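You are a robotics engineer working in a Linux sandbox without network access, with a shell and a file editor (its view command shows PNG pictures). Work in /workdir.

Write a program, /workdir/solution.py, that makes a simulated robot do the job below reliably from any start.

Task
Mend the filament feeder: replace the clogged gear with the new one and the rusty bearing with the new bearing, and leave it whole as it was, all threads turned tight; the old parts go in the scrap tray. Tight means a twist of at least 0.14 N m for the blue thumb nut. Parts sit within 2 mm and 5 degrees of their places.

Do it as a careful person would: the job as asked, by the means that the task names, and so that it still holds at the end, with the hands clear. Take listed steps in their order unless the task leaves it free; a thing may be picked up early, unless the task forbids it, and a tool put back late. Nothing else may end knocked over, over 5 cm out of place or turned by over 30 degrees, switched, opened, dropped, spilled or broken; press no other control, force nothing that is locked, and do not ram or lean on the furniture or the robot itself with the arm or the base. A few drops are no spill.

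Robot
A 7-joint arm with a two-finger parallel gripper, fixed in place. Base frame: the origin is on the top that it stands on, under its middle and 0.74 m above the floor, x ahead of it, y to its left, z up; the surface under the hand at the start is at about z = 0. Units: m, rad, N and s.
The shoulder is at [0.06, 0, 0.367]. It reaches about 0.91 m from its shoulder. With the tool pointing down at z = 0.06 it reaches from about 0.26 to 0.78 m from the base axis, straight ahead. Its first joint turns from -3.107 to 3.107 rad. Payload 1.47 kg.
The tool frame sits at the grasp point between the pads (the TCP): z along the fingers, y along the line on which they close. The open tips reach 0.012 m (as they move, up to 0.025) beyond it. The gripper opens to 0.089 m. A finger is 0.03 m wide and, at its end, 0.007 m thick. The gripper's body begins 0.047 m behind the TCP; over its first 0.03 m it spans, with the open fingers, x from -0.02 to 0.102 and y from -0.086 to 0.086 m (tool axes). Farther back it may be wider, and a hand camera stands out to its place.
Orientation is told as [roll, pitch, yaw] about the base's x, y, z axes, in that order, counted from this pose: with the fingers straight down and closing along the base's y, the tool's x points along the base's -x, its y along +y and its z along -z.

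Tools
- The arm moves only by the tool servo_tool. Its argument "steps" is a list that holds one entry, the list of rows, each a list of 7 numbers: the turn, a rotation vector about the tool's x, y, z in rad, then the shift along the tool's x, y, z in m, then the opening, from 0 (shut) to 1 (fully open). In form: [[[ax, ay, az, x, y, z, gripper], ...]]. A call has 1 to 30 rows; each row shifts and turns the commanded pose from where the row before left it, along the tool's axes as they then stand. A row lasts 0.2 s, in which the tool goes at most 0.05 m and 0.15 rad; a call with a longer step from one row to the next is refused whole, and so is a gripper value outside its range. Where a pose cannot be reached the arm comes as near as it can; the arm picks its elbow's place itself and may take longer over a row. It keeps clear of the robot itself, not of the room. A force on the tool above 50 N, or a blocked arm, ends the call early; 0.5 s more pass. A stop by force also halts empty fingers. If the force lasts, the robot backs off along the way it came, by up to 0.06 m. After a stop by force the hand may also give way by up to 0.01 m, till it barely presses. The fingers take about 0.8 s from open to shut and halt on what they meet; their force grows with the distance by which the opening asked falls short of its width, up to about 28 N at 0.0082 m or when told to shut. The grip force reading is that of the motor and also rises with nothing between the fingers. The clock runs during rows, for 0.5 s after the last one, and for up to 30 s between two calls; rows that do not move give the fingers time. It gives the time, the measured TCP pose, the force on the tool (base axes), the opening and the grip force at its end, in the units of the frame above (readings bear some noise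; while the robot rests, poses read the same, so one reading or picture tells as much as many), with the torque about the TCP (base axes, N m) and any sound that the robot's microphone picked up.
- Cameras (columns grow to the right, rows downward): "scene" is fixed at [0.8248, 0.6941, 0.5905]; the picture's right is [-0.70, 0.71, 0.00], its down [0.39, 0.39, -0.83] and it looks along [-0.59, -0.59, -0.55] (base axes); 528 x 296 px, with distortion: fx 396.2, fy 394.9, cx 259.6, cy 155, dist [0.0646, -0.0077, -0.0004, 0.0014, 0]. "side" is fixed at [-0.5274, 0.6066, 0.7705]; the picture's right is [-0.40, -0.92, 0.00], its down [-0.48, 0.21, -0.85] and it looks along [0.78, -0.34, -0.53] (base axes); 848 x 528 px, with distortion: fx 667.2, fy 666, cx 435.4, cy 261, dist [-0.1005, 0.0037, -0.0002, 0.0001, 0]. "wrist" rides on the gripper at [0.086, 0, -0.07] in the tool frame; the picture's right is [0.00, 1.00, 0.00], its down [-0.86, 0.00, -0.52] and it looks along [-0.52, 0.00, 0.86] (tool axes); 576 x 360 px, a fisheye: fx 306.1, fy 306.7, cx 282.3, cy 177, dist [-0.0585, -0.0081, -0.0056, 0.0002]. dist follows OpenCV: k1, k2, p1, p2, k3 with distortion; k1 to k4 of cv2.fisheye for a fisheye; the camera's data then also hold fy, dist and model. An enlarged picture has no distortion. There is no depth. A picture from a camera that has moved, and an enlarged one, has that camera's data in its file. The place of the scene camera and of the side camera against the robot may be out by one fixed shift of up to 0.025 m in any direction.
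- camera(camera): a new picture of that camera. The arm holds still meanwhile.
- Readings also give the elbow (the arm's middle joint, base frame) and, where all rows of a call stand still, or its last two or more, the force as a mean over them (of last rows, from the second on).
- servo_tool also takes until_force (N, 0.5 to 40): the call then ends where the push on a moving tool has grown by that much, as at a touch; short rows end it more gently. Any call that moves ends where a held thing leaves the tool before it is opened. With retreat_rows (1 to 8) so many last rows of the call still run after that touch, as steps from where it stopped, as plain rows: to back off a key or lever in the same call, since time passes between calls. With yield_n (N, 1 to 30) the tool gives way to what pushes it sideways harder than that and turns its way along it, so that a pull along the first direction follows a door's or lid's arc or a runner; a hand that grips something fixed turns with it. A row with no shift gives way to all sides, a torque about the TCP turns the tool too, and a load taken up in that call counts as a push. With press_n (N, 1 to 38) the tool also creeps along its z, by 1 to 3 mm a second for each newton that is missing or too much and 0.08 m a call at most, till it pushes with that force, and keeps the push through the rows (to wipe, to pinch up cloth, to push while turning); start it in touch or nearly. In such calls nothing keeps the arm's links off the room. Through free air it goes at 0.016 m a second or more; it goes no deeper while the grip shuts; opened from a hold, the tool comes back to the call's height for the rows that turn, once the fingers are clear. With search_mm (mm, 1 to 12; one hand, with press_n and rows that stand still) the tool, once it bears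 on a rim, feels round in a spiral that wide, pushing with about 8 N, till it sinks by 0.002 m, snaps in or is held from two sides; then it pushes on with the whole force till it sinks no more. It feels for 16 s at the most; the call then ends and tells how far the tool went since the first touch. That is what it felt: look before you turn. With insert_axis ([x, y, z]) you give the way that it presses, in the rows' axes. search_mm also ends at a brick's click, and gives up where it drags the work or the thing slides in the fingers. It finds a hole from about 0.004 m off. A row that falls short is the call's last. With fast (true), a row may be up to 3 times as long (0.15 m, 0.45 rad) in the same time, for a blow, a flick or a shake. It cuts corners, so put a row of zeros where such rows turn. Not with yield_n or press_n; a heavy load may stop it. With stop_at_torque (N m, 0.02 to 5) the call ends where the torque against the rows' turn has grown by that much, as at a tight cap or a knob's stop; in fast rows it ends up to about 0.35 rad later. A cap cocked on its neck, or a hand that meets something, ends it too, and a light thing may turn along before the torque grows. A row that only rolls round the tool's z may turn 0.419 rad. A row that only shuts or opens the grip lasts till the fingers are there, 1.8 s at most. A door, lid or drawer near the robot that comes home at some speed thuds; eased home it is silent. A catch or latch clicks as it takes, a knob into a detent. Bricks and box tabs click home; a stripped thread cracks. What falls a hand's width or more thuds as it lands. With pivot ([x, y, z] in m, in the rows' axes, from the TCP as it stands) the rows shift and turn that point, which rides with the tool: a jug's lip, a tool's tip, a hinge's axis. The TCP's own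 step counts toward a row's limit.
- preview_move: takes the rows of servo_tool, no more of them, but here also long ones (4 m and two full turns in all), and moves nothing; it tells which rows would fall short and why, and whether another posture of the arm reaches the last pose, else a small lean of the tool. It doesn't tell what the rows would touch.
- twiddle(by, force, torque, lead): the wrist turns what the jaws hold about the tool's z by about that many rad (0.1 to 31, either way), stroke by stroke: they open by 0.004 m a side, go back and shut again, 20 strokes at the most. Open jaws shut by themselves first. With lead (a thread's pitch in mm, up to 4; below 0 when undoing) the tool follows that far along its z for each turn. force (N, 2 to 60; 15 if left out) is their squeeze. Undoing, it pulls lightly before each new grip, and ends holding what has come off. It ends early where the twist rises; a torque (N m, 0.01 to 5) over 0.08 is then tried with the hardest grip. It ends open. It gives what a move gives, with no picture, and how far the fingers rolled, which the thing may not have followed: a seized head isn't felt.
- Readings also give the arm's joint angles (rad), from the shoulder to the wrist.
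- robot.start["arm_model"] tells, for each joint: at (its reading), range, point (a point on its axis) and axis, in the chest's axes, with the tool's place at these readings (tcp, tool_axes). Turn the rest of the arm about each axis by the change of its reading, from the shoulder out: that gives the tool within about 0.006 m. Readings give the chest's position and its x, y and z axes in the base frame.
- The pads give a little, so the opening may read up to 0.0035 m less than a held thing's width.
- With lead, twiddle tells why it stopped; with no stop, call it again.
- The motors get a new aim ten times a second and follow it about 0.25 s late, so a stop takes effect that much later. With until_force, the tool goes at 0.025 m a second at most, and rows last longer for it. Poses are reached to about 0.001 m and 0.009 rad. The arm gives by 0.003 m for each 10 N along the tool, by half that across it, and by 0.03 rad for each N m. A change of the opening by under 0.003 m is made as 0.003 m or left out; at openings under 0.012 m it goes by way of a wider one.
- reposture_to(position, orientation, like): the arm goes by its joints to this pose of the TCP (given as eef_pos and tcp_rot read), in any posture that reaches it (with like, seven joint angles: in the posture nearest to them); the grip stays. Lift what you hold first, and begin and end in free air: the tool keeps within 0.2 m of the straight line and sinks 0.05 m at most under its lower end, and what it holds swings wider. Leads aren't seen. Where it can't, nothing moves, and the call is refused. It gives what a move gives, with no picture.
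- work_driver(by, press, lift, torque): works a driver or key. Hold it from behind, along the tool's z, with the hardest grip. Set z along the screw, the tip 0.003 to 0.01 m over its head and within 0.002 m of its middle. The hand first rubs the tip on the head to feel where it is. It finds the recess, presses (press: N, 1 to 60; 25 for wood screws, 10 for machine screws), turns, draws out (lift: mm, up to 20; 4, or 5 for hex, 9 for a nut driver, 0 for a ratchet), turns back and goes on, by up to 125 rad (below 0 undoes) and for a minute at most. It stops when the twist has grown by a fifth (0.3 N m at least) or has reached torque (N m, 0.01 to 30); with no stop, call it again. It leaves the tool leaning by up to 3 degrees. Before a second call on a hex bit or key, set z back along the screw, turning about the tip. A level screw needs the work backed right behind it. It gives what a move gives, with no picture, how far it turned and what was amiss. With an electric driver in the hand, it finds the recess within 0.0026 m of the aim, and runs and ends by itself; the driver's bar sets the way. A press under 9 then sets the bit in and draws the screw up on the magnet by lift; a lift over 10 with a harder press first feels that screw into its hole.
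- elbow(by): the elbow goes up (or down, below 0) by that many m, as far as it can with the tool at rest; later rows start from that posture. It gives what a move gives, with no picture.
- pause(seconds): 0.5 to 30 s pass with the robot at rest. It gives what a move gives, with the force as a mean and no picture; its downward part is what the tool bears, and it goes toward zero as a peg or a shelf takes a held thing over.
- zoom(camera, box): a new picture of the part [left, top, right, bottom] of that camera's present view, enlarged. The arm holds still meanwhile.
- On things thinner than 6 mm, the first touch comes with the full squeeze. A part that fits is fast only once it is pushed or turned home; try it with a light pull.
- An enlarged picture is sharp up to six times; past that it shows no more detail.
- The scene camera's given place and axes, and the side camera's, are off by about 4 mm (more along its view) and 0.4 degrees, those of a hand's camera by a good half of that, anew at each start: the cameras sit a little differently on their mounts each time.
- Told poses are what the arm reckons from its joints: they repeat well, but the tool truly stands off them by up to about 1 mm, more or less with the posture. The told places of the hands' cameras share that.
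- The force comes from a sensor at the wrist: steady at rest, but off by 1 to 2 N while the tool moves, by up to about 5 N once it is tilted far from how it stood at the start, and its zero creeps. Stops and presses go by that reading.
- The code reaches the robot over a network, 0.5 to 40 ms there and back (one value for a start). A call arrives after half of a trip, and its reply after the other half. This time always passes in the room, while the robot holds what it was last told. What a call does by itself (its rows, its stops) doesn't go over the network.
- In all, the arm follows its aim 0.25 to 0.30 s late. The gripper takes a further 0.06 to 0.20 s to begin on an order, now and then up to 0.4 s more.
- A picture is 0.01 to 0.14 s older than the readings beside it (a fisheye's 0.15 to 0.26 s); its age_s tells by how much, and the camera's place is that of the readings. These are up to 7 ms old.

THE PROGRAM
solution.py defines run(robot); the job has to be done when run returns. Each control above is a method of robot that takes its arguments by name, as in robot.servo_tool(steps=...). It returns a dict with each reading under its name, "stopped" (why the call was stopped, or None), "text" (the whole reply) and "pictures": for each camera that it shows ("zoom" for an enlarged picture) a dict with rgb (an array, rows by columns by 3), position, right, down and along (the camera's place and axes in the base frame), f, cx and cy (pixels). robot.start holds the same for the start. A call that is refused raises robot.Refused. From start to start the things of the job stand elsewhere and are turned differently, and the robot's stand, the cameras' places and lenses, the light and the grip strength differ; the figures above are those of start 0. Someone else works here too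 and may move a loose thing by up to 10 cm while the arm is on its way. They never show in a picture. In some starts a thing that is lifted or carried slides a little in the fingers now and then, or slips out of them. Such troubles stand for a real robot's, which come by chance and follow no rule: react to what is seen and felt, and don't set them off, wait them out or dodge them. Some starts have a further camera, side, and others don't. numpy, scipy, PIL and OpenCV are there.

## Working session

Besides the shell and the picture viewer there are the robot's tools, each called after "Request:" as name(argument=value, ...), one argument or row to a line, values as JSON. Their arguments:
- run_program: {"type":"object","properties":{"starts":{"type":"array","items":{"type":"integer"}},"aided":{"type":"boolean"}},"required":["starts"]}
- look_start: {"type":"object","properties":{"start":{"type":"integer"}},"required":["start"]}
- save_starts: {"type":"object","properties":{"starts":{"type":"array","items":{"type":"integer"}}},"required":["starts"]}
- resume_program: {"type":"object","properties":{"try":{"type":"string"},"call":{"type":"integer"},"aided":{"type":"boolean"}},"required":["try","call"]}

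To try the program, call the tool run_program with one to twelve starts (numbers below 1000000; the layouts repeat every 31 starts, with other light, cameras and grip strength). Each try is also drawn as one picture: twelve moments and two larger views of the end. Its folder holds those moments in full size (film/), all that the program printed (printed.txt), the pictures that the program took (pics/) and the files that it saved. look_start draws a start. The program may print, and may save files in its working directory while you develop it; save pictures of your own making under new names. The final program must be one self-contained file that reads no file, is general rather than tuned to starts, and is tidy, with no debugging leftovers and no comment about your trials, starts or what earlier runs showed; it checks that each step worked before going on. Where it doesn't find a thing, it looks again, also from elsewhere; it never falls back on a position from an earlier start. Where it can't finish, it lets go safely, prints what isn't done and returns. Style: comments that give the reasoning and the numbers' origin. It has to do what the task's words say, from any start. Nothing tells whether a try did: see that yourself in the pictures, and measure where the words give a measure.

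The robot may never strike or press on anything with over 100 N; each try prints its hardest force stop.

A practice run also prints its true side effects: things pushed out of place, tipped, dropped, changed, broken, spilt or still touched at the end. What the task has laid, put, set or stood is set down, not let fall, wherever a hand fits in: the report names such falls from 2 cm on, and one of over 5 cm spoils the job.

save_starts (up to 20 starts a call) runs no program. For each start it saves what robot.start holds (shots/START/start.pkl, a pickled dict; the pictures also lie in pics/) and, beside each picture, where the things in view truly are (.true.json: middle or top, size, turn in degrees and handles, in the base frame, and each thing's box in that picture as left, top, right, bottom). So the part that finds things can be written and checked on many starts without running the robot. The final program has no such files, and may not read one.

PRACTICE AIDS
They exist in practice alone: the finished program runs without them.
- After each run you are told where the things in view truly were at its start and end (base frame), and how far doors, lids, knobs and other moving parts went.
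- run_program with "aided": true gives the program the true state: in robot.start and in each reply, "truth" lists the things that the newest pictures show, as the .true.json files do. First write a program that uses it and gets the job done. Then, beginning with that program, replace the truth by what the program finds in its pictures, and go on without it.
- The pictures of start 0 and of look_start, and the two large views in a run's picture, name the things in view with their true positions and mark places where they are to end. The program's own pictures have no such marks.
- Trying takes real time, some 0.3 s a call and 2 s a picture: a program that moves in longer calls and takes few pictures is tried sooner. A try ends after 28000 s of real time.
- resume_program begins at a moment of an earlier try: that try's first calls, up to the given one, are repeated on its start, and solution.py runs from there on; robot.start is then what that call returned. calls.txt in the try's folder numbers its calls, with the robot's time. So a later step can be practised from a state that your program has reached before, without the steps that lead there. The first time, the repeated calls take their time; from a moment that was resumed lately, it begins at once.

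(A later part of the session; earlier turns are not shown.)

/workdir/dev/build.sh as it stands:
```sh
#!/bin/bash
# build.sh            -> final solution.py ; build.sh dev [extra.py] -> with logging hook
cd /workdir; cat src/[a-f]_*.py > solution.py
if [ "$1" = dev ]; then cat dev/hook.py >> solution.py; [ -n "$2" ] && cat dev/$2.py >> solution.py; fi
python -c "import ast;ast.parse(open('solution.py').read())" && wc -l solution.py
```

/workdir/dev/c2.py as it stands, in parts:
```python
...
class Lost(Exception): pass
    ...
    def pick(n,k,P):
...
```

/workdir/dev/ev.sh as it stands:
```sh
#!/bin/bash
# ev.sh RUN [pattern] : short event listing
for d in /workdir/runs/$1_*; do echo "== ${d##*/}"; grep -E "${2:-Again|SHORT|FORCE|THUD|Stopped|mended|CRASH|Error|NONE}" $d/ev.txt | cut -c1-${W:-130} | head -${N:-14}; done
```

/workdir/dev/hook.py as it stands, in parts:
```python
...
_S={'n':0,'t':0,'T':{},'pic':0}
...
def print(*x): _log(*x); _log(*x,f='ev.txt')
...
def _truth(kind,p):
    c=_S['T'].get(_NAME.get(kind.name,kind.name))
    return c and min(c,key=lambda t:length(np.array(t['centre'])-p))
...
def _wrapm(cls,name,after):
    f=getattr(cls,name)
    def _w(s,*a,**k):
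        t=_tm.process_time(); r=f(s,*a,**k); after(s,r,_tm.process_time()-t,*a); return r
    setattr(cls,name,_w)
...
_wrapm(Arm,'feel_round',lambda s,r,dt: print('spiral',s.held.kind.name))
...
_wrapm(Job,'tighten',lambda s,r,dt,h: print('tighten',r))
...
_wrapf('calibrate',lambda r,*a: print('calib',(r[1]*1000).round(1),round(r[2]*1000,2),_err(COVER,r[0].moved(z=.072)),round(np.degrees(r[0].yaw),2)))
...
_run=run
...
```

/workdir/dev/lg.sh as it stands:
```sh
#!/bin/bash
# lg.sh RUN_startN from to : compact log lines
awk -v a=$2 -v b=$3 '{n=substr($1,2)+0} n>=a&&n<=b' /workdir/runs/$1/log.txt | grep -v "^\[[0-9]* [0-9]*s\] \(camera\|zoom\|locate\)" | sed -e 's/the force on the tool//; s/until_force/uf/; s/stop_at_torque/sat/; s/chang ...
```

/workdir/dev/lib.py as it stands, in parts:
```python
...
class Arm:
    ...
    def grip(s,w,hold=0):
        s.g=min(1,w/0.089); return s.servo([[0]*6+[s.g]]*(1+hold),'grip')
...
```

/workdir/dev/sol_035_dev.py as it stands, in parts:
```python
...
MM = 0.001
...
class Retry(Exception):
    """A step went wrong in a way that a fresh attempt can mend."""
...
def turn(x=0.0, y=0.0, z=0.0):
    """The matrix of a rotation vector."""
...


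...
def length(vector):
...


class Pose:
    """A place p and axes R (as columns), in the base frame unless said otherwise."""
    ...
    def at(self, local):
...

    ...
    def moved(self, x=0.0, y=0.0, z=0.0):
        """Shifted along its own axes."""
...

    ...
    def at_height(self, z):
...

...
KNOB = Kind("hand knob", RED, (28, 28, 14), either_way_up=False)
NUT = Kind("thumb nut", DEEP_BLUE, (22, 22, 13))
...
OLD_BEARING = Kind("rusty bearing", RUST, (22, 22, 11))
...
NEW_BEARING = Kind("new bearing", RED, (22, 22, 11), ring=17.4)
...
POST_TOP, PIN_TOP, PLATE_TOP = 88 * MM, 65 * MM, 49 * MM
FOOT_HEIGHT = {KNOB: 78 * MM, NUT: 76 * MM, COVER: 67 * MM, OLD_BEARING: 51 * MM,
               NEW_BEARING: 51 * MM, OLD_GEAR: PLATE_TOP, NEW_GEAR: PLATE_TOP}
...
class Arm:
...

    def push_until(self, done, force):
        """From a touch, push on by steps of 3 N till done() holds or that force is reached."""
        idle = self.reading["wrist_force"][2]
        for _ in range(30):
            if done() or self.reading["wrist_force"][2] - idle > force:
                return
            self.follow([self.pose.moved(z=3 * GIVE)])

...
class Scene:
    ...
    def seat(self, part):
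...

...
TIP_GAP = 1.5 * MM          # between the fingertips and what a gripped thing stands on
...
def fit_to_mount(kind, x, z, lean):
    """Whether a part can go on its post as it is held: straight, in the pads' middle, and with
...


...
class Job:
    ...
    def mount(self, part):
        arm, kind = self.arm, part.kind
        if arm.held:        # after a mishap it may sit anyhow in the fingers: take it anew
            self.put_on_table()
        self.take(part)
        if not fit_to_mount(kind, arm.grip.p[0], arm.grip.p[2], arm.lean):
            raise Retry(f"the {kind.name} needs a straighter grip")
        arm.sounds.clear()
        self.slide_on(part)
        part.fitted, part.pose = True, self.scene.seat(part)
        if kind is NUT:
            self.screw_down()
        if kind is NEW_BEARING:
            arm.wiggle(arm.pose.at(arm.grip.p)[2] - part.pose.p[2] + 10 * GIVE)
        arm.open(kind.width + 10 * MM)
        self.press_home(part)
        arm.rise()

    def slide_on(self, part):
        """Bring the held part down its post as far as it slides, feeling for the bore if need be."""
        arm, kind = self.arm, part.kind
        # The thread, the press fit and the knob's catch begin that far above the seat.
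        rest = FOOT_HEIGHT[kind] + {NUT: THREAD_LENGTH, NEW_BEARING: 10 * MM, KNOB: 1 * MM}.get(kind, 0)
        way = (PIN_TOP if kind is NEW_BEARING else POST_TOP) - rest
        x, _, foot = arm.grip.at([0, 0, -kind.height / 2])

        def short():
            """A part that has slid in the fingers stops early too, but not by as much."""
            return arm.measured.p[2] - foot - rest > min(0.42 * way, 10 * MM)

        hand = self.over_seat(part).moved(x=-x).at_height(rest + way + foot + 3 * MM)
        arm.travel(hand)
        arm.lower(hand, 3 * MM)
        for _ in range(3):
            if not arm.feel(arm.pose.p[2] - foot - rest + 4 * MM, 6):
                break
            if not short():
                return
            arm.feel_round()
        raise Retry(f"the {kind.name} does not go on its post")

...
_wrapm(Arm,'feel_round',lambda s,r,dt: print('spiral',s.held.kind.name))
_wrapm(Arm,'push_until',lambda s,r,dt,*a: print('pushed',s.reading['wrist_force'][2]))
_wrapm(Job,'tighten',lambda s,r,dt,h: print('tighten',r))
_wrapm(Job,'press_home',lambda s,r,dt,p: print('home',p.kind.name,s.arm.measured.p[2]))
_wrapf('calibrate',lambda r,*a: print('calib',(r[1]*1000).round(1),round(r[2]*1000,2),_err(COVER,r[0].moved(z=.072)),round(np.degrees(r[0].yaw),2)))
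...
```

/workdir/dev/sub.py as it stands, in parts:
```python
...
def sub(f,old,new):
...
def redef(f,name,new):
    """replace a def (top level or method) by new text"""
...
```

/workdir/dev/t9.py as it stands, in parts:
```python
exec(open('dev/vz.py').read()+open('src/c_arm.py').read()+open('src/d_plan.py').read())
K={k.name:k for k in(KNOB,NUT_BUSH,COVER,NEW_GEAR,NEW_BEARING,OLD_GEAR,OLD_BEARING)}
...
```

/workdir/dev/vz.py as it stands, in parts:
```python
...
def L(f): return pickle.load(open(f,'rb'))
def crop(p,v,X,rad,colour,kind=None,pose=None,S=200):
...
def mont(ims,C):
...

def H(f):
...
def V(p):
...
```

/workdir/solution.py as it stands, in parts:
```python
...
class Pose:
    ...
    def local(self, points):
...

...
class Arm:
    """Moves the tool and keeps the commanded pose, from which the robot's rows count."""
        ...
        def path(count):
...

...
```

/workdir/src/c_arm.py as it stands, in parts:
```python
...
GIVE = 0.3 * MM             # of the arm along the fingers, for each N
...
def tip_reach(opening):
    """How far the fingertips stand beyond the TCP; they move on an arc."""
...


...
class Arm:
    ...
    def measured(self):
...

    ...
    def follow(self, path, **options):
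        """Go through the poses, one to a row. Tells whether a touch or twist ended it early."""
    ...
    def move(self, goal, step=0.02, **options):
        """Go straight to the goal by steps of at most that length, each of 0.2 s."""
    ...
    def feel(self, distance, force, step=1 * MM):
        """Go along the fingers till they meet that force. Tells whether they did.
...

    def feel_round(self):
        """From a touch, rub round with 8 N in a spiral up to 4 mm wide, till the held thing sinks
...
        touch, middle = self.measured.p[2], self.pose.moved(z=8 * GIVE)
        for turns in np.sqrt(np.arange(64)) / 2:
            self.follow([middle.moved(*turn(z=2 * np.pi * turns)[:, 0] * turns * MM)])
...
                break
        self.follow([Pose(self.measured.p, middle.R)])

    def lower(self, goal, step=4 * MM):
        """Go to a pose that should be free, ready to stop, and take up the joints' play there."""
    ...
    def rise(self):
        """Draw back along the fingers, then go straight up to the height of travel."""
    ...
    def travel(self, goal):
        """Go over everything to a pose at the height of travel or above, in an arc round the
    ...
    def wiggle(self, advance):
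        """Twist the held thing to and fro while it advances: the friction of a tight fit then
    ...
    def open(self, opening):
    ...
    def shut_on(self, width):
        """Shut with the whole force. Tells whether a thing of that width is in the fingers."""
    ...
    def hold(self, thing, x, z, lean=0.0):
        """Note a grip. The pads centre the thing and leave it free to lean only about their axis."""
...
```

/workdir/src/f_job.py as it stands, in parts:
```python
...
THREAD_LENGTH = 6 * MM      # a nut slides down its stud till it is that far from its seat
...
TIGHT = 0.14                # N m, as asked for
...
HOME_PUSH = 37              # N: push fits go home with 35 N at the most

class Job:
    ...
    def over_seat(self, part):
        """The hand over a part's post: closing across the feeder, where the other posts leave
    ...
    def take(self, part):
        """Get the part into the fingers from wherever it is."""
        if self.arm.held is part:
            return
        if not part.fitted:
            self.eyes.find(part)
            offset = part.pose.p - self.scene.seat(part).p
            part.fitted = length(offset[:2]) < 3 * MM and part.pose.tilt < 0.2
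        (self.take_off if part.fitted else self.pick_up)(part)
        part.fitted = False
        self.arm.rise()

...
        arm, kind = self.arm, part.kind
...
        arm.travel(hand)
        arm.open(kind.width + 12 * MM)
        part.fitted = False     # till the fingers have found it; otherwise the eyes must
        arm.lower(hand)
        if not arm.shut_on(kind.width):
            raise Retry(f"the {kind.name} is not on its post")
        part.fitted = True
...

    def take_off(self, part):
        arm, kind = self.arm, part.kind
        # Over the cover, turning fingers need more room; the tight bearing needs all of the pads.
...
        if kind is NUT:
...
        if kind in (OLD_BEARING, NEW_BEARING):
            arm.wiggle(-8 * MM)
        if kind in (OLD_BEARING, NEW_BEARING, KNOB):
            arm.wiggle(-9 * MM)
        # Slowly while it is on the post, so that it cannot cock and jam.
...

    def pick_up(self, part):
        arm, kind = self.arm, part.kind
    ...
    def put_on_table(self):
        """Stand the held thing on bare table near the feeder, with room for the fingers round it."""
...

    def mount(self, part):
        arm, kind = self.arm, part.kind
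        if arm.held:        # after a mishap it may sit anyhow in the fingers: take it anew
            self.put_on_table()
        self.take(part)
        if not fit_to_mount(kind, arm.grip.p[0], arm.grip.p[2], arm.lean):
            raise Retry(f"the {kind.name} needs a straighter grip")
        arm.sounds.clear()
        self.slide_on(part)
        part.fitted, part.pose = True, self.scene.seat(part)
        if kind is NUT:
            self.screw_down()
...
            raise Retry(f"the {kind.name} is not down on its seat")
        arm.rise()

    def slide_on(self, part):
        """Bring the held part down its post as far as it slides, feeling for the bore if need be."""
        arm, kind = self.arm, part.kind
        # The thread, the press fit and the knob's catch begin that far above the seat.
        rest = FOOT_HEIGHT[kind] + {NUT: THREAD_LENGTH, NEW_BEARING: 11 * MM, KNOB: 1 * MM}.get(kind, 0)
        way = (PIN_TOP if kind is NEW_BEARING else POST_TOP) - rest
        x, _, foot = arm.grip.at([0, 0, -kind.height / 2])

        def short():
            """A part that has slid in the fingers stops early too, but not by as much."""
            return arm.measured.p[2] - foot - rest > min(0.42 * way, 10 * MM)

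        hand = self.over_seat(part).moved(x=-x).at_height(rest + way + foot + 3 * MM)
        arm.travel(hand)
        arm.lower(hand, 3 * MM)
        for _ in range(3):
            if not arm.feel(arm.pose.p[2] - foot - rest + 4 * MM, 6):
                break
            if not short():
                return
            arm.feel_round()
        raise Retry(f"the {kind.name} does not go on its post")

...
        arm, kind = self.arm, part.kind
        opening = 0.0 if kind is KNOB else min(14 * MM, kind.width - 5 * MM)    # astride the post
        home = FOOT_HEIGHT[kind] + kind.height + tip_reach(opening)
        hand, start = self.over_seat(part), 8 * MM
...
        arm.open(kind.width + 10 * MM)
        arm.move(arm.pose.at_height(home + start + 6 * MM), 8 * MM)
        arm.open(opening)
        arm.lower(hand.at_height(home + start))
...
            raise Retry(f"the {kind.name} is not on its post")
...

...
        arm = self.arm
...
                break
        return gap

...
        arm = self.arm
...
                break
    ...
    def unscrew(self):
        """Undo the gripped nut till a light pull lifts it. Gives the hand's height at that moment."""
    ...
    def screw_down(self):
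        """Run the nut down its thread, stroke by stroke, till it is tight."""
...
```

```bash
cd /workdir && cat > /tmp/e.py <<'EOF'
exec(open('dev/sub.py').read())
redef('c_arm.py','feel_round','''
    def feel_round(self):
        """From a touch, rub round with 8 N in a spiral up to 4 mm wide, till the held thing sinks
        or is held from the side. The turns lie 1 mm apart, which the chamfers bridge."""
        touch, middle = self.measured.p[2], self.pose.moved(z=8 * GIVE)
        for turns in np.sqrt(np.arange(64)) / 2:
            self.follow([middle.moved(*turn(z=2 * np.pi * turns)[:, 0] * turns * MM)])
            place = self.measured.p
            if place[2] < touch - 1.3 * MM or length((place - self.pose.p)[:2]) > 3 * MM:
                break
        self.follow([Pose(self.measured.p, middle.R)])
''')
redef('f_job.py','mount','''
    def mount(self, part):
        arm, kind = self.arm, part.kind
        if arm.held:        # after a mishap it may sit anyhow in the fingers: take it anew
            self.put_on_table()
        self.take(part)
        if not fit_to_mount(kind, arm.grip.p[0], arm.grip.p[2], arm.lean):
            raise Retry(f"the {kind.name} needs a straighter grip")
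        arm.sounds.clear()
        self.slide_on(part)
        part.fitted, part.pose = True, self.scene.seat(part)
        if kind is NUT:
            self.screw_down()
        gap = self.wring_down(part) if kind is NEW_BEARING else self.feel_gap(part)
        if kind is KNOB and abs(gap) < 3 * MM:
            gap -= self.snap_on()
        if abs(gap) > SEAT_TOLERANCE:
            raise Retry(f"the {kind.name} is not down on its seat")
        arm.rise()
''')
sub('f_job.py','NEW_BEARING: 10 * MM, KNOB','NEW_BEARING: 11 * MM, KNOB')
redef('f_job.py','press_home','''
    def feel_gap(self, part):
        """Let the part go and touch its top lightly. Gives how far it stands above its seat."""
        arm, kind = self.arm, part.kind
        opening = 0.0 if kind is KNOB else min(14 * MM, kind.width - 5 * MM)    # astride the post
        home = FOOT_HEIGHT[kind] + kind.height + tip_reach(opening)
        hand, start = self.over_seat(part), 8 * MM
        if kind is NEW_BEARING:     # it may still stand 11 mm high; keep the fingers off the gear
            hand, start = Pose(hand.p + 2 * MM * self.scene.feeder.R[:, 0], hand.R), 13 * MM
        arm.open(kind.width + 10 * MM)
        arm.move(arm.pose.at_height(home + start + 6 * MM), 8 * MM)
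        arm.open(opening)
        arm.lower(hand.at_height(home + start))
        if not arm.feel(start + 4 * MM, 3):
            raise Retry(f"the {kind.name} is not on its post")
        return arm.measured.p[2] - home

    def wring_down(self, bearing):
        """Twist the held bearing down its pin, gripping it anew as the pads creep. Gives the gap
        that is left. Fingertips astride the pin are no help: half open, they buckle at 20 N."""
        arm = self.arm
        gap = arm.pose.at(arm.grip.p)[2] - bearing.pose.p[2]
        for _ in range(6):
            if arm.held is None:
                self.grip_on_post(bearing, gap + 3 * MM)
            arm.wiggle(gap + PAD_PUSH * GIVE)
            arm.wiggle(0)
            arm.move(arm.pose.at_height(arm.measured.p[2]))
            gap = self.feel_gap(bearing)
            if gap < SEAT_TOLERANCE / 2:
                break
        return gap

    def snap_on(self):
        """Push on the touched knob with shut fingers till its catch is heard. Gives how far it sank."""
        arm = self.arm
        top, idle = arm.measured.p[2], arm.reading["wrist_force"][2]
        for _ in range(25):
            if "snap" in str(arm.sounds):
                return top - arm.measured.p[2]
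            if arm.reading["wrist_force"][2] - idle > HOME_PUSH:
                break
            arm.follow([arm.pose.moved(z=3 * GIVE)])
        raise Retry("the knob has not snapped on")
''')
redef('c_arm.py','push_until','')
redef('f_job.py','take_off','''
    def grip_on_post(self, part, tips):
        """Grip a part on its post, with the fingertips that far above its seat."""
        arm, kind = self.arm, part.kind
        hand = self.over_seat(part).at_height(FOOT_HEIGHT[kind] + tips + tip_reach(kind.width))
        arm.travel(hand)
        arm.open(kind.width + 12 * MM)
        part.fitted = False     # till the fingers have found it; otherwise the eyes must
        arm.lower(hand)
        if not arm.shut_on(kind.width):
            raise Retry(f"the {kind.name} is not on its post")
        part.fitted = True
        arm.hold(part, 0, arm.measured.p[2] - self.scene.seat(part).p[2])

    def take_off(self, part):
        arm, kind = self.arm, part.kind
        # Over the cover, turning fingers need more room; the tight bearing needs all of the pads.
        self.grip_on_post(part, {NUT: 3 * MM, OLD_BEARING: -0.5 * MM}.get(kind, TIP_GAP))
        if kind is NUT:
            arm.hold(part, 0, self.unscrew() - self.scene.seat(part).p[2] - THREAD_LENGTH)
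        if kind in (OLD_BEARING, NEW_BEARING):
            arm.wiggle(-8 * MM)
        if kind in (OLD_BEARING, NEW_BEARING, KNOB):
            arm.wiggle(-9 * MM)
        # Slowly while it is on the post, so that it cannot cock and jam.
        clear = POST_TOP + arm.grip.p[2] + kind.height / 2
        arm.move(arm.pose.at_height(max(arm.pose.p[2], clear) + 2 * MM), 3 * MM)
''')
sub('f_job.py','HOME_PUSH = 37 ','''SEAT_TOLERANCE = 1.5 * MM   # the 2 mm allowed, less the error of a touch
PAD_PUSH = 14               # N: the pads slip from about 16 N on
HOME_PUSH = 37 ''')
sub('dev/hook.py',"_wrapm(Arm,'push_until',lambda s,r,dt,*a: print('pushed',s.reading['wrist_force'][2]))","_wrapm(Job,'snap_on',lambda s,r,dt,*a: print('pushed',s.arm.reading['wrist_force'][2]))")
sub('dev/hook.py',"_wrapm(Job,'press_home',lambda s,r,dt,p: print('home',p.kind.name,s.arm.measured.p[2]))","_wrapm(Job,'feel_gap',lambda s,r,dt,p: print('gap',p.kind.name,round(r*1000,1)))")
EOF
python /tmp/e.py && dev/build.sh && grep -h "wiggle<take_off" runs/035_*/log.txt runs/030_*/log.txt | sed -e 's/.*p=\[[^,]*,[^,]*,\([^]]*\)\].*F=\[[^,]*,[^,]*,\([^]]*\)\].*/\1:\2/' | paste - - - | tr '\t' ' ' | paste - -
```

```text
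1507 solution.py
0.1102:-8.5 0.0812:-9.6 0.0926:0.0	0.11:-10.1 0.0824:-5.0 0.0924:0.0
0.0842:-6.0 0.094:0.0 0.1105:-9.1	0.0815:-9.0 0.0926:-0.4 0.1099:-9.1
0.082:-5.4 0.0922:0.2 0.1095:-10.6	0.0813:-6.6 0.0919:0.0 0.1095:-10.6
0.0814:-10.0 0.0928:-0.9 0.1098:-10.5	0.0814:-10.7 0.0931:-1.1 0.1097:-12.3
0.0812:-8.7 0.0928:-0.1 0.0831:-8.9	0.095:0.0 0.0828:-9.3 0.0944:-0.6
0.1102:-8.8 0.0821:-6.1 0.0927:-0.4	0.0838:-5.3 0.0947:-0.4 0.1102:-8.5
0.0809:-9.4 0.0921:0.0 0.1098:-9.1	0.0819:-5.0 0.0923:0.6 0.1103:-9.2
0.0821:-6.2 0.0925:-0.6 0.0838:-6.9	0.094:-0.5 0.11:-9.3 0.0812:-8.7
0.0921:-0.3 0.11:-12.7 0.0815:-7.4	0.0926:-0.8 0.0833:-7.2 0.0942:-0.6
0.084:-7.3 0.0946:-0.9 0.0836:-7.6	0.0942:-1.0 0.0843:-8.4 0.0947:-1.6
```

```bash
cd /workdir && for d in runs/035_* runs/030_*; do echo -n "${d#runs/} "; grep -m1 " pop" $d/log.txt | awk '{printf $3" "}'; grep -m1 "move<set_down" $d/log.txt | sed -e 's/.*p=\[[^,]*,[^,]*,\([^]]*\)\].*/\1/'; done | paste - - 
```

```text
035_start18 move<take_off<take 0.0324	035_start2 move<take_off<take 0.032
035_start24 move<rise<take 0.0329	035_start28 move<take_off<take 0.0322
035_start30 move<take_off<take 0.0315	035_start6 move<take_off<take 0.0315
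035_start7 move<take_off<take 0.0318	035_start9 move<take_off<take 0.0318
030_start12 move<rise<take 0.0331	030_start18 move<rise<take 0.0335
030_start20 move<rise<take 0.0324	030_start3 move<take_off<take 0.0323
030_start5 move<take_off<take 0.0319	030_start6 move<take_off<take 0.0318
```

Request:
run_program(
  starts=[102,95,97,103],
)

```text
start 102: the program ran to its end; ended at 1037 s after 688 calls; force stops 0; side effects: none; picture: runs/036_start102/film.png
truly, at the start (base frame, m): new gear middle [0.413, 0.335, 0.008], turned -75.0 degrees; new bearing middle [0.629, 0.179, 0.006], turned -117.0 degrees; feeder cover middle [0.38, 0.275, 0.072], turned 180.0 degrees; blue thumb nut middle [0.425, 0.275, 0.082], turned 180.0 degrees; blue thumb nut middle [0.335, 0.275, 0.082], turned 180.0 degrees; red hand knob middle [0.38, 0.275, 0.085], turned 180.0 degrees; feeder scrap top [0.15, 0.245, 0.004], turned 180.0 degrees; leaflet middle [0.475, 0.017, 0.133], turned 172.0 degrees; spares block middle [0.58, 0.315, 0.006], turned 180.0 degrees
truly, at the end (base frame, m): new gear middle [0.38, 0.275, 0.057], turned -123.0 degrees; new bearing middle [0.361, 0.275, 0.057], turned -141.0 degrees; feeder cover middle [0.38, 0.275, 0.071], turned 180.0 degrees; blue thumb nut middle [0.425, 0.275, 0.083], turned -163.0 degrees; blue thumb nut middle [0.335, 0.275, 0.082], turned -168.0 degrees; red hand knob middle [0.38, 0.275, 0.085], turned 139.0 degrees; clogged gear middle [0.127, 0.252, 0.012], turned -105.0 degrees; rusty bearing middle [0.172, 0.26, 0.01], turned -120.0 degrees; feeder scrap top [0.15, 0.245, 0.004], turned 180.0 degrees; scrap tray middle [0.15, 0.245, 0.014], turned 180.0 degrees; pleated filter middle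 [-0.09, 0.3, 0.025], turned -178.0 degrees; filter grille middle [-0.11, 0.385, 0.025], turned -177.0 degrees; filter fan middle [-0.17, 0.27, 0.025], turned 178.0 degrees; carbon cartridge middle [-0.175, 0.39, 0.025], turned -175.0 degrees; filter grille middle [-0.205, 0.175, 0.025], turned -176.0 degrees; carbon cartridge middle [-0.24, 0.28, 0.025], turned 177.0 degrees
Again: the thumb nut left the fingers.
Again: the thumb nut left the fingers.
The feeder is mended and the old parts are in the scrap tray.

start 95: the program ran to its end; ended at 1026 s after 684 calls; force stops 0; side effects: none; picture: runs/036_start95/film.png
truly, at the start (base frame, m): new gear middle [0.216, -0.242, 0.008], turned -104.0 degrees; new bearing middle [0.38, -0.166, 0.006], turned -81.0 degrees; feeder cover middle [0.27, -0.125, 0.072], turned 0.0 degrees; blue thumb nut middle [0.225, -0.125, 0.082], turned 0.0 degrees; blue thumb nut middle [0.315, -0.125, 0.082], turned 0.0 degrees; red hand knob middle [0.27, -0.125, 0.085], turned 0.0 degrees; rusty bearing middle [0.29, -0.125, 0.057], turned 0.0 degrees; feeder scrap top [0.5, -0.095, 0.004], turned 0.0 degrees
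truly, at the end (base frame, m): new gear middle [0.27, -0.125, 0.057], turned -43.0 degrees; new bearing middle [0.29, -0.125, 0.057], turned -55.0 degrees; feeder cover middle [0.27, -0.126, 0.072], turned 0.0 degrees; blue thumb nut middle [0.225, -0.125, 0.083], turned -86.0 degrees; blue thumb nut middle [0.315, -0.125, 0.082], turned 18.0 degrees; red hand knob middle [0.27, -0.125, 0.085], turned -6.0 degrees; clogged gear middle [0.522, -0.096, 0.012], turned -15.0 degrees; rusty bearing middle [0.476, -0.096, 0.01], turned -15.0 degrees; feeder scrap top [0.5, -0.095, 0.004], turned 0.0 degrees; scrap tray middle [0.5, -0.095, 0.014], turned 0.0 degrees; pleated filter middle [0.74, -0.15, 0.025], turned 2.0 degrees; filter grille middle [0.76, -0.235, 0.025], turned 3.0 degrees; filter fan middle [0.82, -0.12, 0.025], turned -2.0 degrees; leaflet middle [0.365, 0.192, 0.133], turned -7.0 degrees; carbon cartridge middle [0.825, -0.24, 0.025], turned 5.0 degrees; filter grille middle [0.855, -0.025, 0.025], turned 4.0 degrees
Again: the cover left the fingers.
The feeder is mended and the old parts are in the scrap tray.

start 97: the program ran to its end; ended at 1011 s after 678 calls; force stops 0; side effects: none; picture: runs/036_start97/film.png
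truly, at the start (base frame, m): new gear middle [0.533, 0.18, 0.008], turned 61.0 degrees; new bearing middle [0.716, 0.191, 0.006], turned -168.0 degrees; feeder cover middle [0.43, 0.175, 0.072], turned 180.0 degrees; blue thumb nut middle [0.475, 0.175, 0.082], turned 180.0 degrees; blue thumb nut middle [0.385, 0.175, 0.082], turned 180.0 degrees; red hand knob middle [0.43, 0.175, 0.085], turned 180.0 degrees; feeder scrap top [0.2, 0.145, 0.004], turned 180.0 degrees
truly, at the end (base frame, m): new gear middle [0.43, 0.175, 0.057], turned 41.0 degrees; new bearing middle [0.41, 0.175, 0.057], turned 169.0 degrees; feeder cover middle [0.431, 0.176, 0.071], turned 180.0 degrees; blue thumb nut middle [0.385, 0.175, 0.082], turned 94.0 degrees; blue thumb nut middle [0.475, 0.175, 0.083], turned -159.0 degrees; red hand knob middle [0.43, 0.175, 0.085], turned 175.0 degrees; clogged gear middle [0.171, 0.14, 0.012], turned -151.0 degrees; rusty bearing middle [0.235, 0.159, 0.01], turned 179.0 degrees; feeder scrap top [0.2, 0.145, 0.004], turned 180.0 degrees; scrap tray middle [0.2, 0.145, 0.014], turned 180.0 degrees; pleated filter middle [-0.04, 0.2, 0.025], turned -178.0 degrees; filter grille middle [-0.06, 0.285, 0.025], turned -177.0 degrees; leaflet middle [0.392, -0.086, 0.133], turned -169.0 degrees; filter fan middle [-0.12, 0.17, 0.025], turned 178.0 degrees; carbon cartridge middle [-0.125, 0.29, 0.025], turned -175.0 degrees; spares block middle [0.63, 0.215, 0.006], turned 180.0 degrees
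The feeder is mended and the old parts are in the scrap tray.

start 103: the program ran to its end; ended at 1017 s after 686 calls; force stops 0; side effects: none; picture: runs/036_start103/film.png
truly, at the start (base frame, m): new gear middle [0.548, 0.391, 0.008], turned 138.0 degrees; new bearing middle [0.47, 0.402, 0.006], turned 140.0 degrees; feeder cover middle [0.43, 0.275, 0.072], turned 180.0 degrees; blue thumb nut middle [0.475, 0.275, 0.082], turned 180.0 degrees; blue thumb nut middle [0.385, 0.275, 0.082], turned 180.0 degrees; red hand knob middle [0.43, 0.275, 0.085], turned 180.0 degrees; feeder scrap top [0.2, 0.245, 0.004], turned 180.0 degrees; leaflet middle [0.383, 0.004, 0.133], turned -167.0 degrees; scrap tray middle [0.2, 0.245, 0.014], turned 180.0 degrees
truly, at the end (base frame, m): new gear middle [0.43, 0.275, 0.057], turned 98.0 degrees; new bearing middle [0.41, 0.275, 0.057], turned 100.0 degrees; feeder cover middle [0.431, 0.275, 0.072], turned 180.0 degrees; blue thumb nut middle [0.385, 0.275, 0.082], turned -159.0 degrees; blue thumb nut middle [0.475, 0.275, 0.083], turned -158.0 degrees; red hand knob middle [0.43, 0.275, 0.085], turned 175.0 degrees; clogged gear middle [0.178, 0.244, 0.012], turned -120.0 degrees; rusty bearing middle [0.222, 0.244, 0.01], turned -120.0 degrees; feeder scrap top [0.2, 0.245, 0.004], turned 180.0 degrees; scrap tray middle [0.2, 0.245, 0.014], turned 180.0 degrees; pleated filter middle [-0.04, 0.3, 0.025], turned -178.0 degrees; filter grille middle [-0.06, 0.385, 0.025], turned -177.0 degrees; leaflet middle [0.383, 0.004, 0.133], turned -167.0 degrees; filter fan middle [-0.12, 0.27, 0.025], turned 178.0 degrees; carbon cartridge middle [-0.125, 0.39, 0.025], turned -175.0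 degrees; filter grille middle [-0.155, 0.175, 0.025], turned -176.0 degrees
The feeder is mended and the old parts are in the scrap tray.
```

```bash
cd /workdir && cp solution.py dev/sol_036_ok.py && cat > dev/drop.py <<'EOF'

# ---- own drops, to practise the recovery
_DROP={'hand knob':2,'thumb nut':1,'cover':1,'rusty bearing':1,'clogged gear':1,'new gear':1,'new bearing':1}
def _main(robot):
    rng=np.random.default_rng(int(robot.start['pictures']['wrist']['rgb'].sum()))
    travel=Arm.travel; follow=Arm.follow; st={'on':False}
    def t2(s,goal):
        if s.held and _DROP.get(s.held.kind.name,0)>0:
            _DROP[s.held.kind.name]-=1; s.rise(); st['on']=True
        try: travel(s,goal)
        finally: st['on']=False
    def f2(s,path,**o):
        if st['on'] and s.held and len(path)>2:
            st['on']=False; k=rng.integers(0,len(path)-2); th=s.held
            if k: follow(s,path[:k])
            s.opening=th.kind.width+.006
            try: follow(s,path[k:k+2])
            finally:
                s.opening=0; s.follow([s.pose]*8); robot.camera(camera='scene'); robot.camera(camera='wrist'); t=_truth(th.kind,s.pose.p)
                print('DROP',th.kind.name,'hand',s.pose.p.round(3),'->',t['centre'],'tilt',t['tilt'],'F',(_S['job'].scene.feeder.local(np.array(t['centre']))*1000).round())
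        return follow(s,path,**o)
    Arm.travel=t2; Arm.follow=f2
    _run(robot)
EOF
dev/build.sh dev drop; sed -i 's/Again|SHORT/Again|DROP|SHORT/' dev/ev.sh
```

```text
1594 solution.py
```

Request:
run_program(
  starts=[1,14,16,27],
  aided=true,
)

```text
start 1: the program ran to its end; ended at 1059 s after 683 calls; force stops 0; side effects: feeder gear old was dropped, not set down; feeder idler old was dropped, not set down; picture: runs/037_start1/film.png
truly, at the start (base frame, m): new gear middle [0.305, -0.211, 0.008], turned -60.0 degrees; new bearing middle [0.464, -0.107, 0.006], turned 148.0 degrees; feeder cover middle [0.392, -0.145, 0.072], turned 135.0 degrees; blue thumb nut middle [0.424, -0.177, 0.082], turned 135.0 degrees; blue thumb nut middle [0.361, -0.113, 0.082], turned 135.0 degrees; red hand knob middle [0.392, -0.145, 0.085], turned 135.0 degrees; feeder scrap top [0.271, -0.083, 0.004], turned -97.0 degrees; filter grille middle [0.124, 0.279, 0.025], turned 138.0 degrees
truly, at the end (base frame, m): new gear middle [0.305, -0.211, 0.008], turned -60.0 degrees; new bearing middle [0.464, -0.107, 0.006], turned 148.0 degrees; feeder cover middle [0.384, 0.045, 0.005], turned -165.0 degrees; blue thumb nut middle [0.357, -0.235, 0.007], turned 108.0 degrees; blue thumb nut middle [0.498, -0.17, 0.007], turned 159.0 degrees; red hand knob middle [0.428, -0.055, 0.007], turned 165.0 degrees; clogged gear middle [0.364, -0.217, 0.007], turned 44.0 degrees; rusty bearing middle [0.274, -0.097, 0.01], turned 147.0 degrees; feeder scrap top [0.271, -0.083, 0.004], turned -97.0 degrees; scrap tray middle [0.271, -0.083, 0.014], turned -97.0 degrees; leaflet middle [0.201, -0.391, 0.133], turned 136.0 degrees; spares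 block middle [0.562, -0.258, 0.006], turned 135.0 degrees

start 14: the program ran to its end; ended at 1895 s after 1293 calls; force stops 0; side effects: none; picture: runs/037_start14/film.png
truly, at the start (base frame, m): new gear middle [0.2, -0.584, 0.008], turned 117.0 degrees; new bearing middle [0.385, -0.351, 0.006], turned 174.0 degrees; feeder cover middle [0.225, -0.43, 0.072], turned 90.0 degrees; blue thumb nut middle [0.225, -0.475, 0.082], turned 90.0 degrees; blue thumb nut middle [0.225, -0.385, 0.082], turned 90.0 degrees; red hand knob middle [0.225, -0.43, 0.085], turned 90.0 degrees; feeder scrap top [0.195, -0.2, 0.004], turned 90.0 degrees; scrap tray middle [0.195, -0.2, 0.014], turned 90.0 degrees; leaflet middle [-0.038, -0.487, 0.133], turned 107.0 degrees
truly, at the end (base frame, m): new gear middle [0.225, -0.43, 0.057], turned 121.0 degrees; new bearing middle [0.225, -0.41, 0.057], turned 66.0 degrees; feeder cover middle [0.225, -0.431, 0.071], turned 90.0 degrees; blue thumb nut middle [0.225, -0.475, 0.083], turned 134.0 degrees; blue thumb nut middle [0.225, -0.385, 0.082], turned 101.0 degrees; red hand knob middle [0.225, -0.43, 0.085], turned -68.0 degrees; clogged gear middle [0.217, -0.221, 0.011], turned -90.0 degrees; rusty bearing middle [0.195, -0.222, 0.01], turned -78.0 degrees; feeder scrap top [0.195, -0.2, 0.004], turned 90.0 degrees; scrap tray middle [0.195, -0.2, 0.014], turned 90.0 degrees; pleated filter middle [0.25, 0.04, 0.025], turned 92.0 degrees; filter grille middle [0.335, 0.06, 0.025], turned 93.0 degrees; filter fan middle [0.22, 0.12, 0.025], turned 88.0 degrees; leaflet middle [-0.038, -0.487, 0.133], turned 107.0 degrees; carbon cartridge middle [0.34, 0.125, 0.025], turned 95.0 degrees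; filter grille middle [0.125, 0.155, 0.025], turned 94.0 degrees

start 16: the program ran to its end; ended at 409 s after 316 calls; force stops 0; side effects: none; picture: runs/037_start16/film.png
truly, at the start (base frame, m): new gear middle [0.318, 0.172, 0.008], turned 175.0 degrees; new bearing middle [0.298, 0.109, 0.006], turned 160.0 degrees; feeder cover middle [0.175, 0.32, 0.072], turned 90.0 degrees; blue thumb nut middle [0.175, 0.275, 0.082], turned 90.0 degrees; blue thumb nut middle [0.175, 0.365, 0.082], turned 90.0 degrees; red hand knob middle [0.175, 0.32, 0.085], turned 90.0 degrees; feeder scrap top [0.145, 0.55, 0.004], turned 90.0 degrees; spares block middle [0.215, 0.12, 0.006], turned 90.0 degrees; scrap tray middle [0.145, 0.55, 0.014], turned 90.0 degrees
truly, at the end (base frame, m):

start 27: the program ran to its end; ended at 360 s after 278 calls; force stops 0; side effects: none; picture: runs/037_start27/film.png
truly, at the start (base frame, m): new gear middle [0.079, 0.518, 0.008], turned -163.0 degrees; new bearing middle [0.174, 0.565, 0.006], turned -135.0 degrees; feeder cover middle [0.216, 0.393, 0.072], turned -135.0 degrees; blue thumb nut middle [0.247, 0.424, 0.082], turned -135.0 degrees; blue thumb nut middle [0.184, 0.361, 0.082], turned -135.0 degrees; red hand knob middle [0.216, 0.393, 0.085], turned -135.0 degrees; feeder scrap top [0.132, 0.28, 0.004], turned -177.0 degrees; leaflet middle [0.369, 0.201, 0.133], turned -133.0 degrees; spares block middle [0.329, 0.562, 0.006], turned -135.0 degrees; scrap tray middle [0.132, 0.28, 0.014], turned -177.0 degrees
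truly, at the end (base frame, m): new gear middle [0.079, 0.518, 0.008], turned -163.0 degrees; new bearing middle [0.174, 0.565, 0.006], turned -135.0 degrees; feeder cover middle [0.216, 0.393, 0.072], turned -135.0 degrees; blue thumb nut middle [0.247, 0.424, 0.082], turned -135.0 degrees; blue thumb nut middle [0.215, 0.307, 0.011], turned 168.0 degrees; red hand knob middle [0.145, 0.459, 0.007], turned -170.0 degrees; feeder scrap top [0.129, 0.289, 0.004], turned 172.0 degrees; scrap tray middle [0.129, 0.289, 0.014], turned 172.0 degrees; leaflet middle [0.369, 0.201, 0.133], turned -133.0 degrees; spares block middle [0.329, 0.562, 0.006], turned -135.0 degrees; pleated filter middle [-0.134, 0.078, 0.025], turned -133.0 degrees
```

```bash
cd /workdir; W=125 N=26 dev/ev.sh 037 "DROP|Again|SHORT|FORCE|Stopped|CRASH|Error|mended" | grep -v "left the fingers"
```

```text
== 037_start1
[89 95s] DROP hand knob hand [ 0.423 -0.05   0.145] -> [0.424, -0.061, 0.007] tilt 0 F [ 37. -82.   7.]
[120 134s] DROP hand knob hand [ 0.428 -0.055  0.145] -> [0.426, -0.057, 0.007] tilt 0 F [ 39. -86.   7.]
[218 279s] DROP thumb nut hand [ 0.389 -0.211  0.145] -> [0.361, -0.113, 0.082] tilt 0 F [45. -1. 82.]
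[382 518s] DROP cover hand [ 0.41  -0.188  0.145] -> [0.35, -0.264, 0.012] tilt 24 F [-54. 114.  12.]
[479 664s] DROP rusty bearing hand [ 0.281 -0.107  0.145] -> [0.274, -0.097, 0.01] tilt 0 F [118.  50.  10.]
[501 693s] DROP clogged gear hand [ 0.336 -0.092  0.145] -> [0.364, -0.217, 0.007] tilt 90 F [-31.  71.   7.]
[545 754s] Again: the hand has no room for the clogged gear.
[567 800s] Again: the hand has no room for the clogged gear.
[589 846s] Again: the hand has no room for the clogged gear.
[614 901s] Again: the hand has no room for the clogged gear.
[636 952s] Again: the hand has no room for the clogged gear.
[658 1003s] Again: the hand has no room for the clogged gear.
[683 1059s] Again: the hand has no room for the clogged gear.
[683 1059s] Stopped, as it failed 8 times. Not done: put the clogged gear in the scrap tray; fit the new gear; fit the new be
== 037_start14
[77 78s] DROP hand knob hand [ 0.285 -0.431  0.145] -> [0.275, -0.429, 0.014] tilt 90 F [  0. -50.  14.]
[105 120s] DROP hand knob hand [ 0.335 -0.457  0.145] -> [0.328, -0.491, 0.007] tilt 0 F [ -62. -103.    7.]
[202 268s] DROP thumb nut hand [ 0.14  -0.413  0.145] -> [0.225, -0.385, 0.082] tilt 0 F [44.  0. 82.]
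[333 462s] DROP cover hand [ 0.347 -0.517  0.145] -> [0.332, -0.508, 0.005] tilt 0 F [ -79. -107.    5.]
[386 550s] DROP rusty bearing hand [ 0.219 -0.326  0.145] -> [0.221, -0.352, 0.009] tilt 158 F [77.  5.  9.]
[432 612s] Again: the hand has no room for the rusty bearing.
[781 1123s] DROP clogged gear hand [ 0.235 -0.271  0.145] -> [0.2, -0.288, 0.007] tilt 90 F [141.  26.   7.]
[872 1262s] DROP new gear hand [ 0.225 -0.429  0.145] -> [0.177, -0.468, 0.007] tilt 90 F [-39.  48.   7.]
[898 1297s] Again: the new gear needs a straighter grip.
[1293 1894s] The feeder is mended and the old parts are in the scrap tray.
== 037_start16
[91 108s] DROP hand knob hand [0.265 0.32  0.145] -> [0.246, 0.326, 0.007] tilt 0 F [  6. -71.   7.]
[121 145s] DROP hand knob hand [0.265 0.321 0.145] -> [0.266, 0.289, 0.007] tilt 180 F [-31. -91.   7.]
[224 299s] DROP thumb nut hand [0.242 0.256 0.145] -> [0.175, 0.275, 0.082] tilt 0 F [-45.  -0.  82.]
[316 409s] Stopped, as the thumb nut is nowhere to be seen. Not done: take off the thumb nut; take off the thumb nut; take of
== 037_start27
[76 76s] DROP hand knob hand [0.185 0.428 0.145] -> [0.125, 0.478, 0.007] tilt 0 F [ -2. 124.   7.]
[107 114s] DROP hand knob hand [0.14  0.452 0.145] -> [0.132, 0.466, 0.007] tilt 0 F [ -6. 111.   7.]
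[209 265s] DROP thumb nut hand [0.204 0.356 0.145] -> [0.247, 0.424, 0.082] tilt 0 F [45. -0. 82.]
[238 314s] Again: the fingers missed the thumb nut.
[248 325s] Again: the hand has no room for the thumb nut.
[254 332s] Again: the hand has no room for the thumb nut.
[260 339s] Again: the hand has no room for the thumb nut.
[266 346s] Again: the hand has no room for the thumb nut.
[272 353s] Again: the hand has no room for the thumb nut.
[278 360s] Again: the hand has no room for the thumb nut.
[278 360s] Stopped, as it failed 8 times. Not done: take off the thumb nut; take off the thumb nut; take off the cover; find 
```

```bash
cd /workdir
cat > /tmp/t.py <<'EOF'
exec(open('dev/vz.py').read())
for d in ('037_start16','037_start27'):
  seen=set()
  for f in sorted(glob.glob(f'runs/{d}/p0*.pkl')):
    p=L(f)
    for t in p['truth'] or []:
        if 'nut' in t['name'] and 'centre' in t and t['centre'][2]<.07:
            k=(tuple(t['centre']),t['tilt'])
            if k not in seen: seen.add(k); print(f[-9:],k,p['who'][:40])
  print(len(glob.glob(f'runs/{d}/p0*.pkl')),f)
EOF
python /tmp/t.py; ls runs/037_start16/film runs/037_start16/pics | head -30 | tr '\n' ' '
```

```text
132 runs/037_start16/p0316.pkl
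p0208.pkl ((0.21, 0.312, 0.011), 90) f2<travel<t2<put_on_table
p0244.pkl ((0.215, 0.307, 0.011), 90) measure<find
103 runs/037_start27/p0278.pkl
runs/037_start16/film: 00_0s.png 01_16s.png 02_47s.png 03_64s.png 04_89s.png 05_116s.png 06_145s.png 07_181s.png 08_227s.png 09_268s.png 10_335s.png 11_409s.png  runs/037_start16/pics: 000_scene.json 000_scene.png 000_side.json 000_side.png 000_wrist.json 000_wrist.png 001_scene.json 001_scene.png 002_zoom.json 002_zoom.png 007_zoom.json 007_zoom.png 009_zoom.json 009_zoom.png 012_zoom.json 
```

View /workdir/runs/037_start16/film.png

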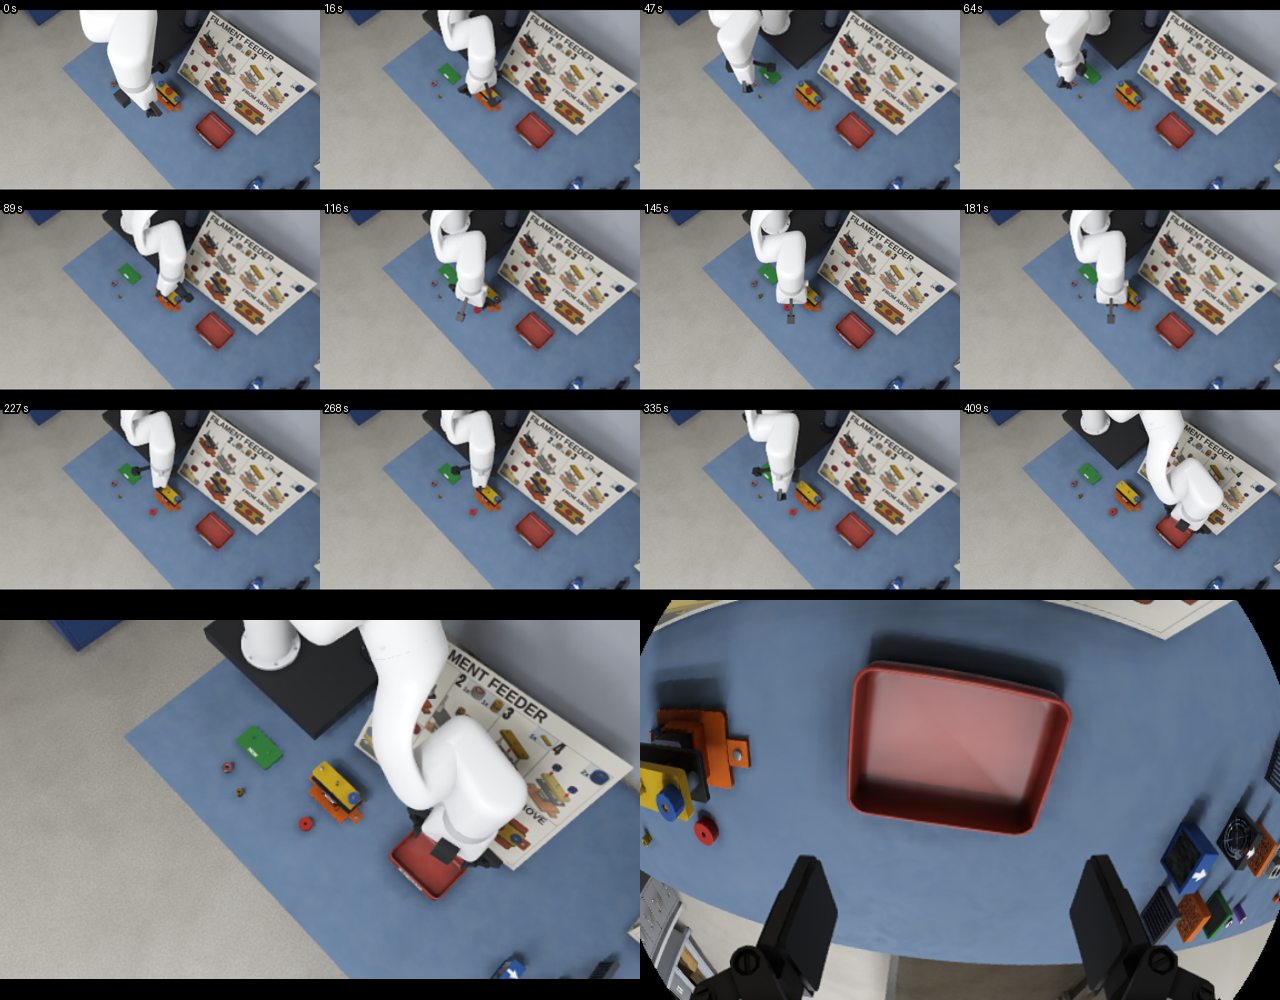

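```bash
cd /workdir && dev/lg.sh 037_start27 216 238 | grep -v "rest<\|^\[[0-9]*\] lower\|travel" | cut -c1-140; grep locate runs/037_start27/log.txt | awk '{n=substr($1,2)+0} n>209&&n<250' | cut -c1-140; awk '{n=substr($1,2)+0} n>386&&n<781' runs/037_start14/ev.txt | cut -c1-100 | awk 'NR<8||!/NONE/'; grep -c NONE runs/037_start14/ev.txt
```

```text
[217] measure thumb nut [.204 .356 .007] NONE
[225] measure thumb nut [.214 .311 .031] tilt 89/90 err [-1.  -.8  .7]
[225] choose thumb nut [ .334  .034  .165  .323 -.222] .027 1.2s
[228] f2<move<lower 20 {'uf': 5} p=[.1861,.3036,.0668] r=[.347,.092,-1.784] F=[.1,.0,-.1] o=.0271 Mz=.01 e=126,-25  
[231] f2<move<lower 18 {'uf': 5} p=[.1984,.3041,.035] r=[.344,.093,-1.784] F=[-1.5,-.7,3.0] o=.0277 Mz=.02 e=163,-34  
[233] f2<lower<pick_up 2  p=[.1983,.3042,.0348] r=[.342,.091,-1.784] F=[-2.3,-1.6,6.5] o=.0277 Mz=.02 e=163,-35  
[234] f2<lower<pick_up 2  p=[.1983,.3042,.0348] r=[.342,.091,-1.784] F=[-2.5,-1.6,6.6] o=.0277 Mz=.02 e=163,-35  
[235] f2<lower<pick_up 2  p=[.1982,.3043,.0347] r=[.344,.091,-1.784] F=[-2.8,-2.2,9.9] o=.0281 Mz=.0 e=163,-35  
[236] f2<lower<pick_up 2  p=[.1983,.3043,.0347] r=[.34,.089,-1.784] F=[-3.9,-2.7,1.6] o=.0281 Mz=.0 e=163,-35  
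[238] f2<shut_on<pick_up 3  p=[.1982,.3011,.036] r=[.356,.083,-1.77] F=[-3.7,-8.2,15.8] o=.0238 Mz=.43 e=161,-33  
[238] Again: the fingers missed the thumb nut.
[219 280s] locate thumb nut 1 [0.2141 0.3108 0.0312] misfit 0.47 cut [0.3] tilt 89/90 err [ 4.1 -1.2 20.2]
[225 288s] locate thumb nut 2 [0.209  0.3112 0.0117] misfit 0.19 cut [0.0, 0.0] tilt 89/90 err [-1.  -0.8  0.7]
[248 325s] locate thumb nut 2 [0.214  0.3069 0.0118] misfit 0.15 cut [0.0, 0.0] tilt 90/90 err [-1.  -0.1  0.8]
[398 564s] measure scrap tray [ 0.194 -0.198  0.014] tilt 0/0 err [-0.6  2.1  0. ]
[407 573s] measure rusty bearing [ 0.219 -0.326  0.006] tilt 23/158 err [0.1 0.7 0.3]
[419 594s] measure rusty bearing [ 0.221 -0.351  0.009] NONE
[432 612s] measure rusty bearing [ 0.234 -0.513 -0.025] tilt 89/158 err [   3.5 -144.2   -4. ]
[432 612s] Again: the hand has no room for the rusty bearing.
[442 627s] measure scrap tray [ 0.194 -0.198  0.014] tilt 0/0 err [-0.5  1.9  0. ]
[454 641s] measure rusty bearing [ 0.225 -0.496  0.005] NONE
[486 690s] measure rusty bearing [ 0.22  -0.346  0.   ] tilt 23/158 err [ 0.4  1.3 -1.5]
[725 1038s] measure rusty bearing [ 0.22  -0.356  0.006] tilt 23/158 err [ 0.5  0.7 -0.1]
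[725 1038s] choose rusty bearing [ 0.377  0.033  0.387  0.107 -0.093] 0.036 0.0s
[740 1063s] choose rusty bearing [ 0.258  0.036 -0.    -0.     0.024] 0.032 0.0s
[765 1096s] measure scrap tray [ 0.194 -0.198  0.014] tilt 0/0 err [0.5 1.3 0. ]
[776 1115s] choose clogged gear [ 0.276  0.031 -0.    -0.    -0.929] 0.024 2.3s
[778 1120s] THUD f2<travel<t2
20
```

```bash
cd /workdir && cat > dev/cr.py <<'EOF'
# cr.py 'name' COLOUR count runs... : crops round the true place of a loose thing, with the mask outline
exec(open('dev/vz.py').read())
name,col,n=sys.argv[1],eval(sys.argv[2]),int(sys.argv[3]);ims=[]
for d in sys.argv[4:]:
    d,*rg=d.split(':');c=[]
    for f in sorted(glob.glob(f'runs/{d}/p*.pkl')):
        if rg and not int(rg[0])<=int(f[-8:-4])<=int(rg[1]): continue
        p=L(f)
        if not p['who'].startswith(('zoom<measure','zoom<shows','zoom<still')): continue
        for t in p['truth'] or []:
            if t['name']==name and 'centre' in t and t['centre'][2]<.04: c.append((f,t))
    for i in np.unique(np.linspace(0,len(c)-1,n).astype(int)) if c else []:
        f,t=c[i];p=H(f);im=crop(p,V(p),t['centre'],.028,col,S=160);cv2.putText(im,f[-8:-4],(2,12),0,.4,(255,255,255));ims.append(im)
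mont(ims,8)
EOF
python dev/cr.py 'rusty bearing' RUST 6 037_start14 037_start1:480:600 035_start6 && cp v/a.png v/b.png && python dev/cr.py 'clogged gear' BLACK 4 037_start14 037_start1 && python -c "
import cv2,numpy as np;cv2.imwrite('v/a.png',np.vstack([cv2.imread('v/b.png')[:320],cv2.imread('v/a.png')]))"
```

```text
(no output)
```

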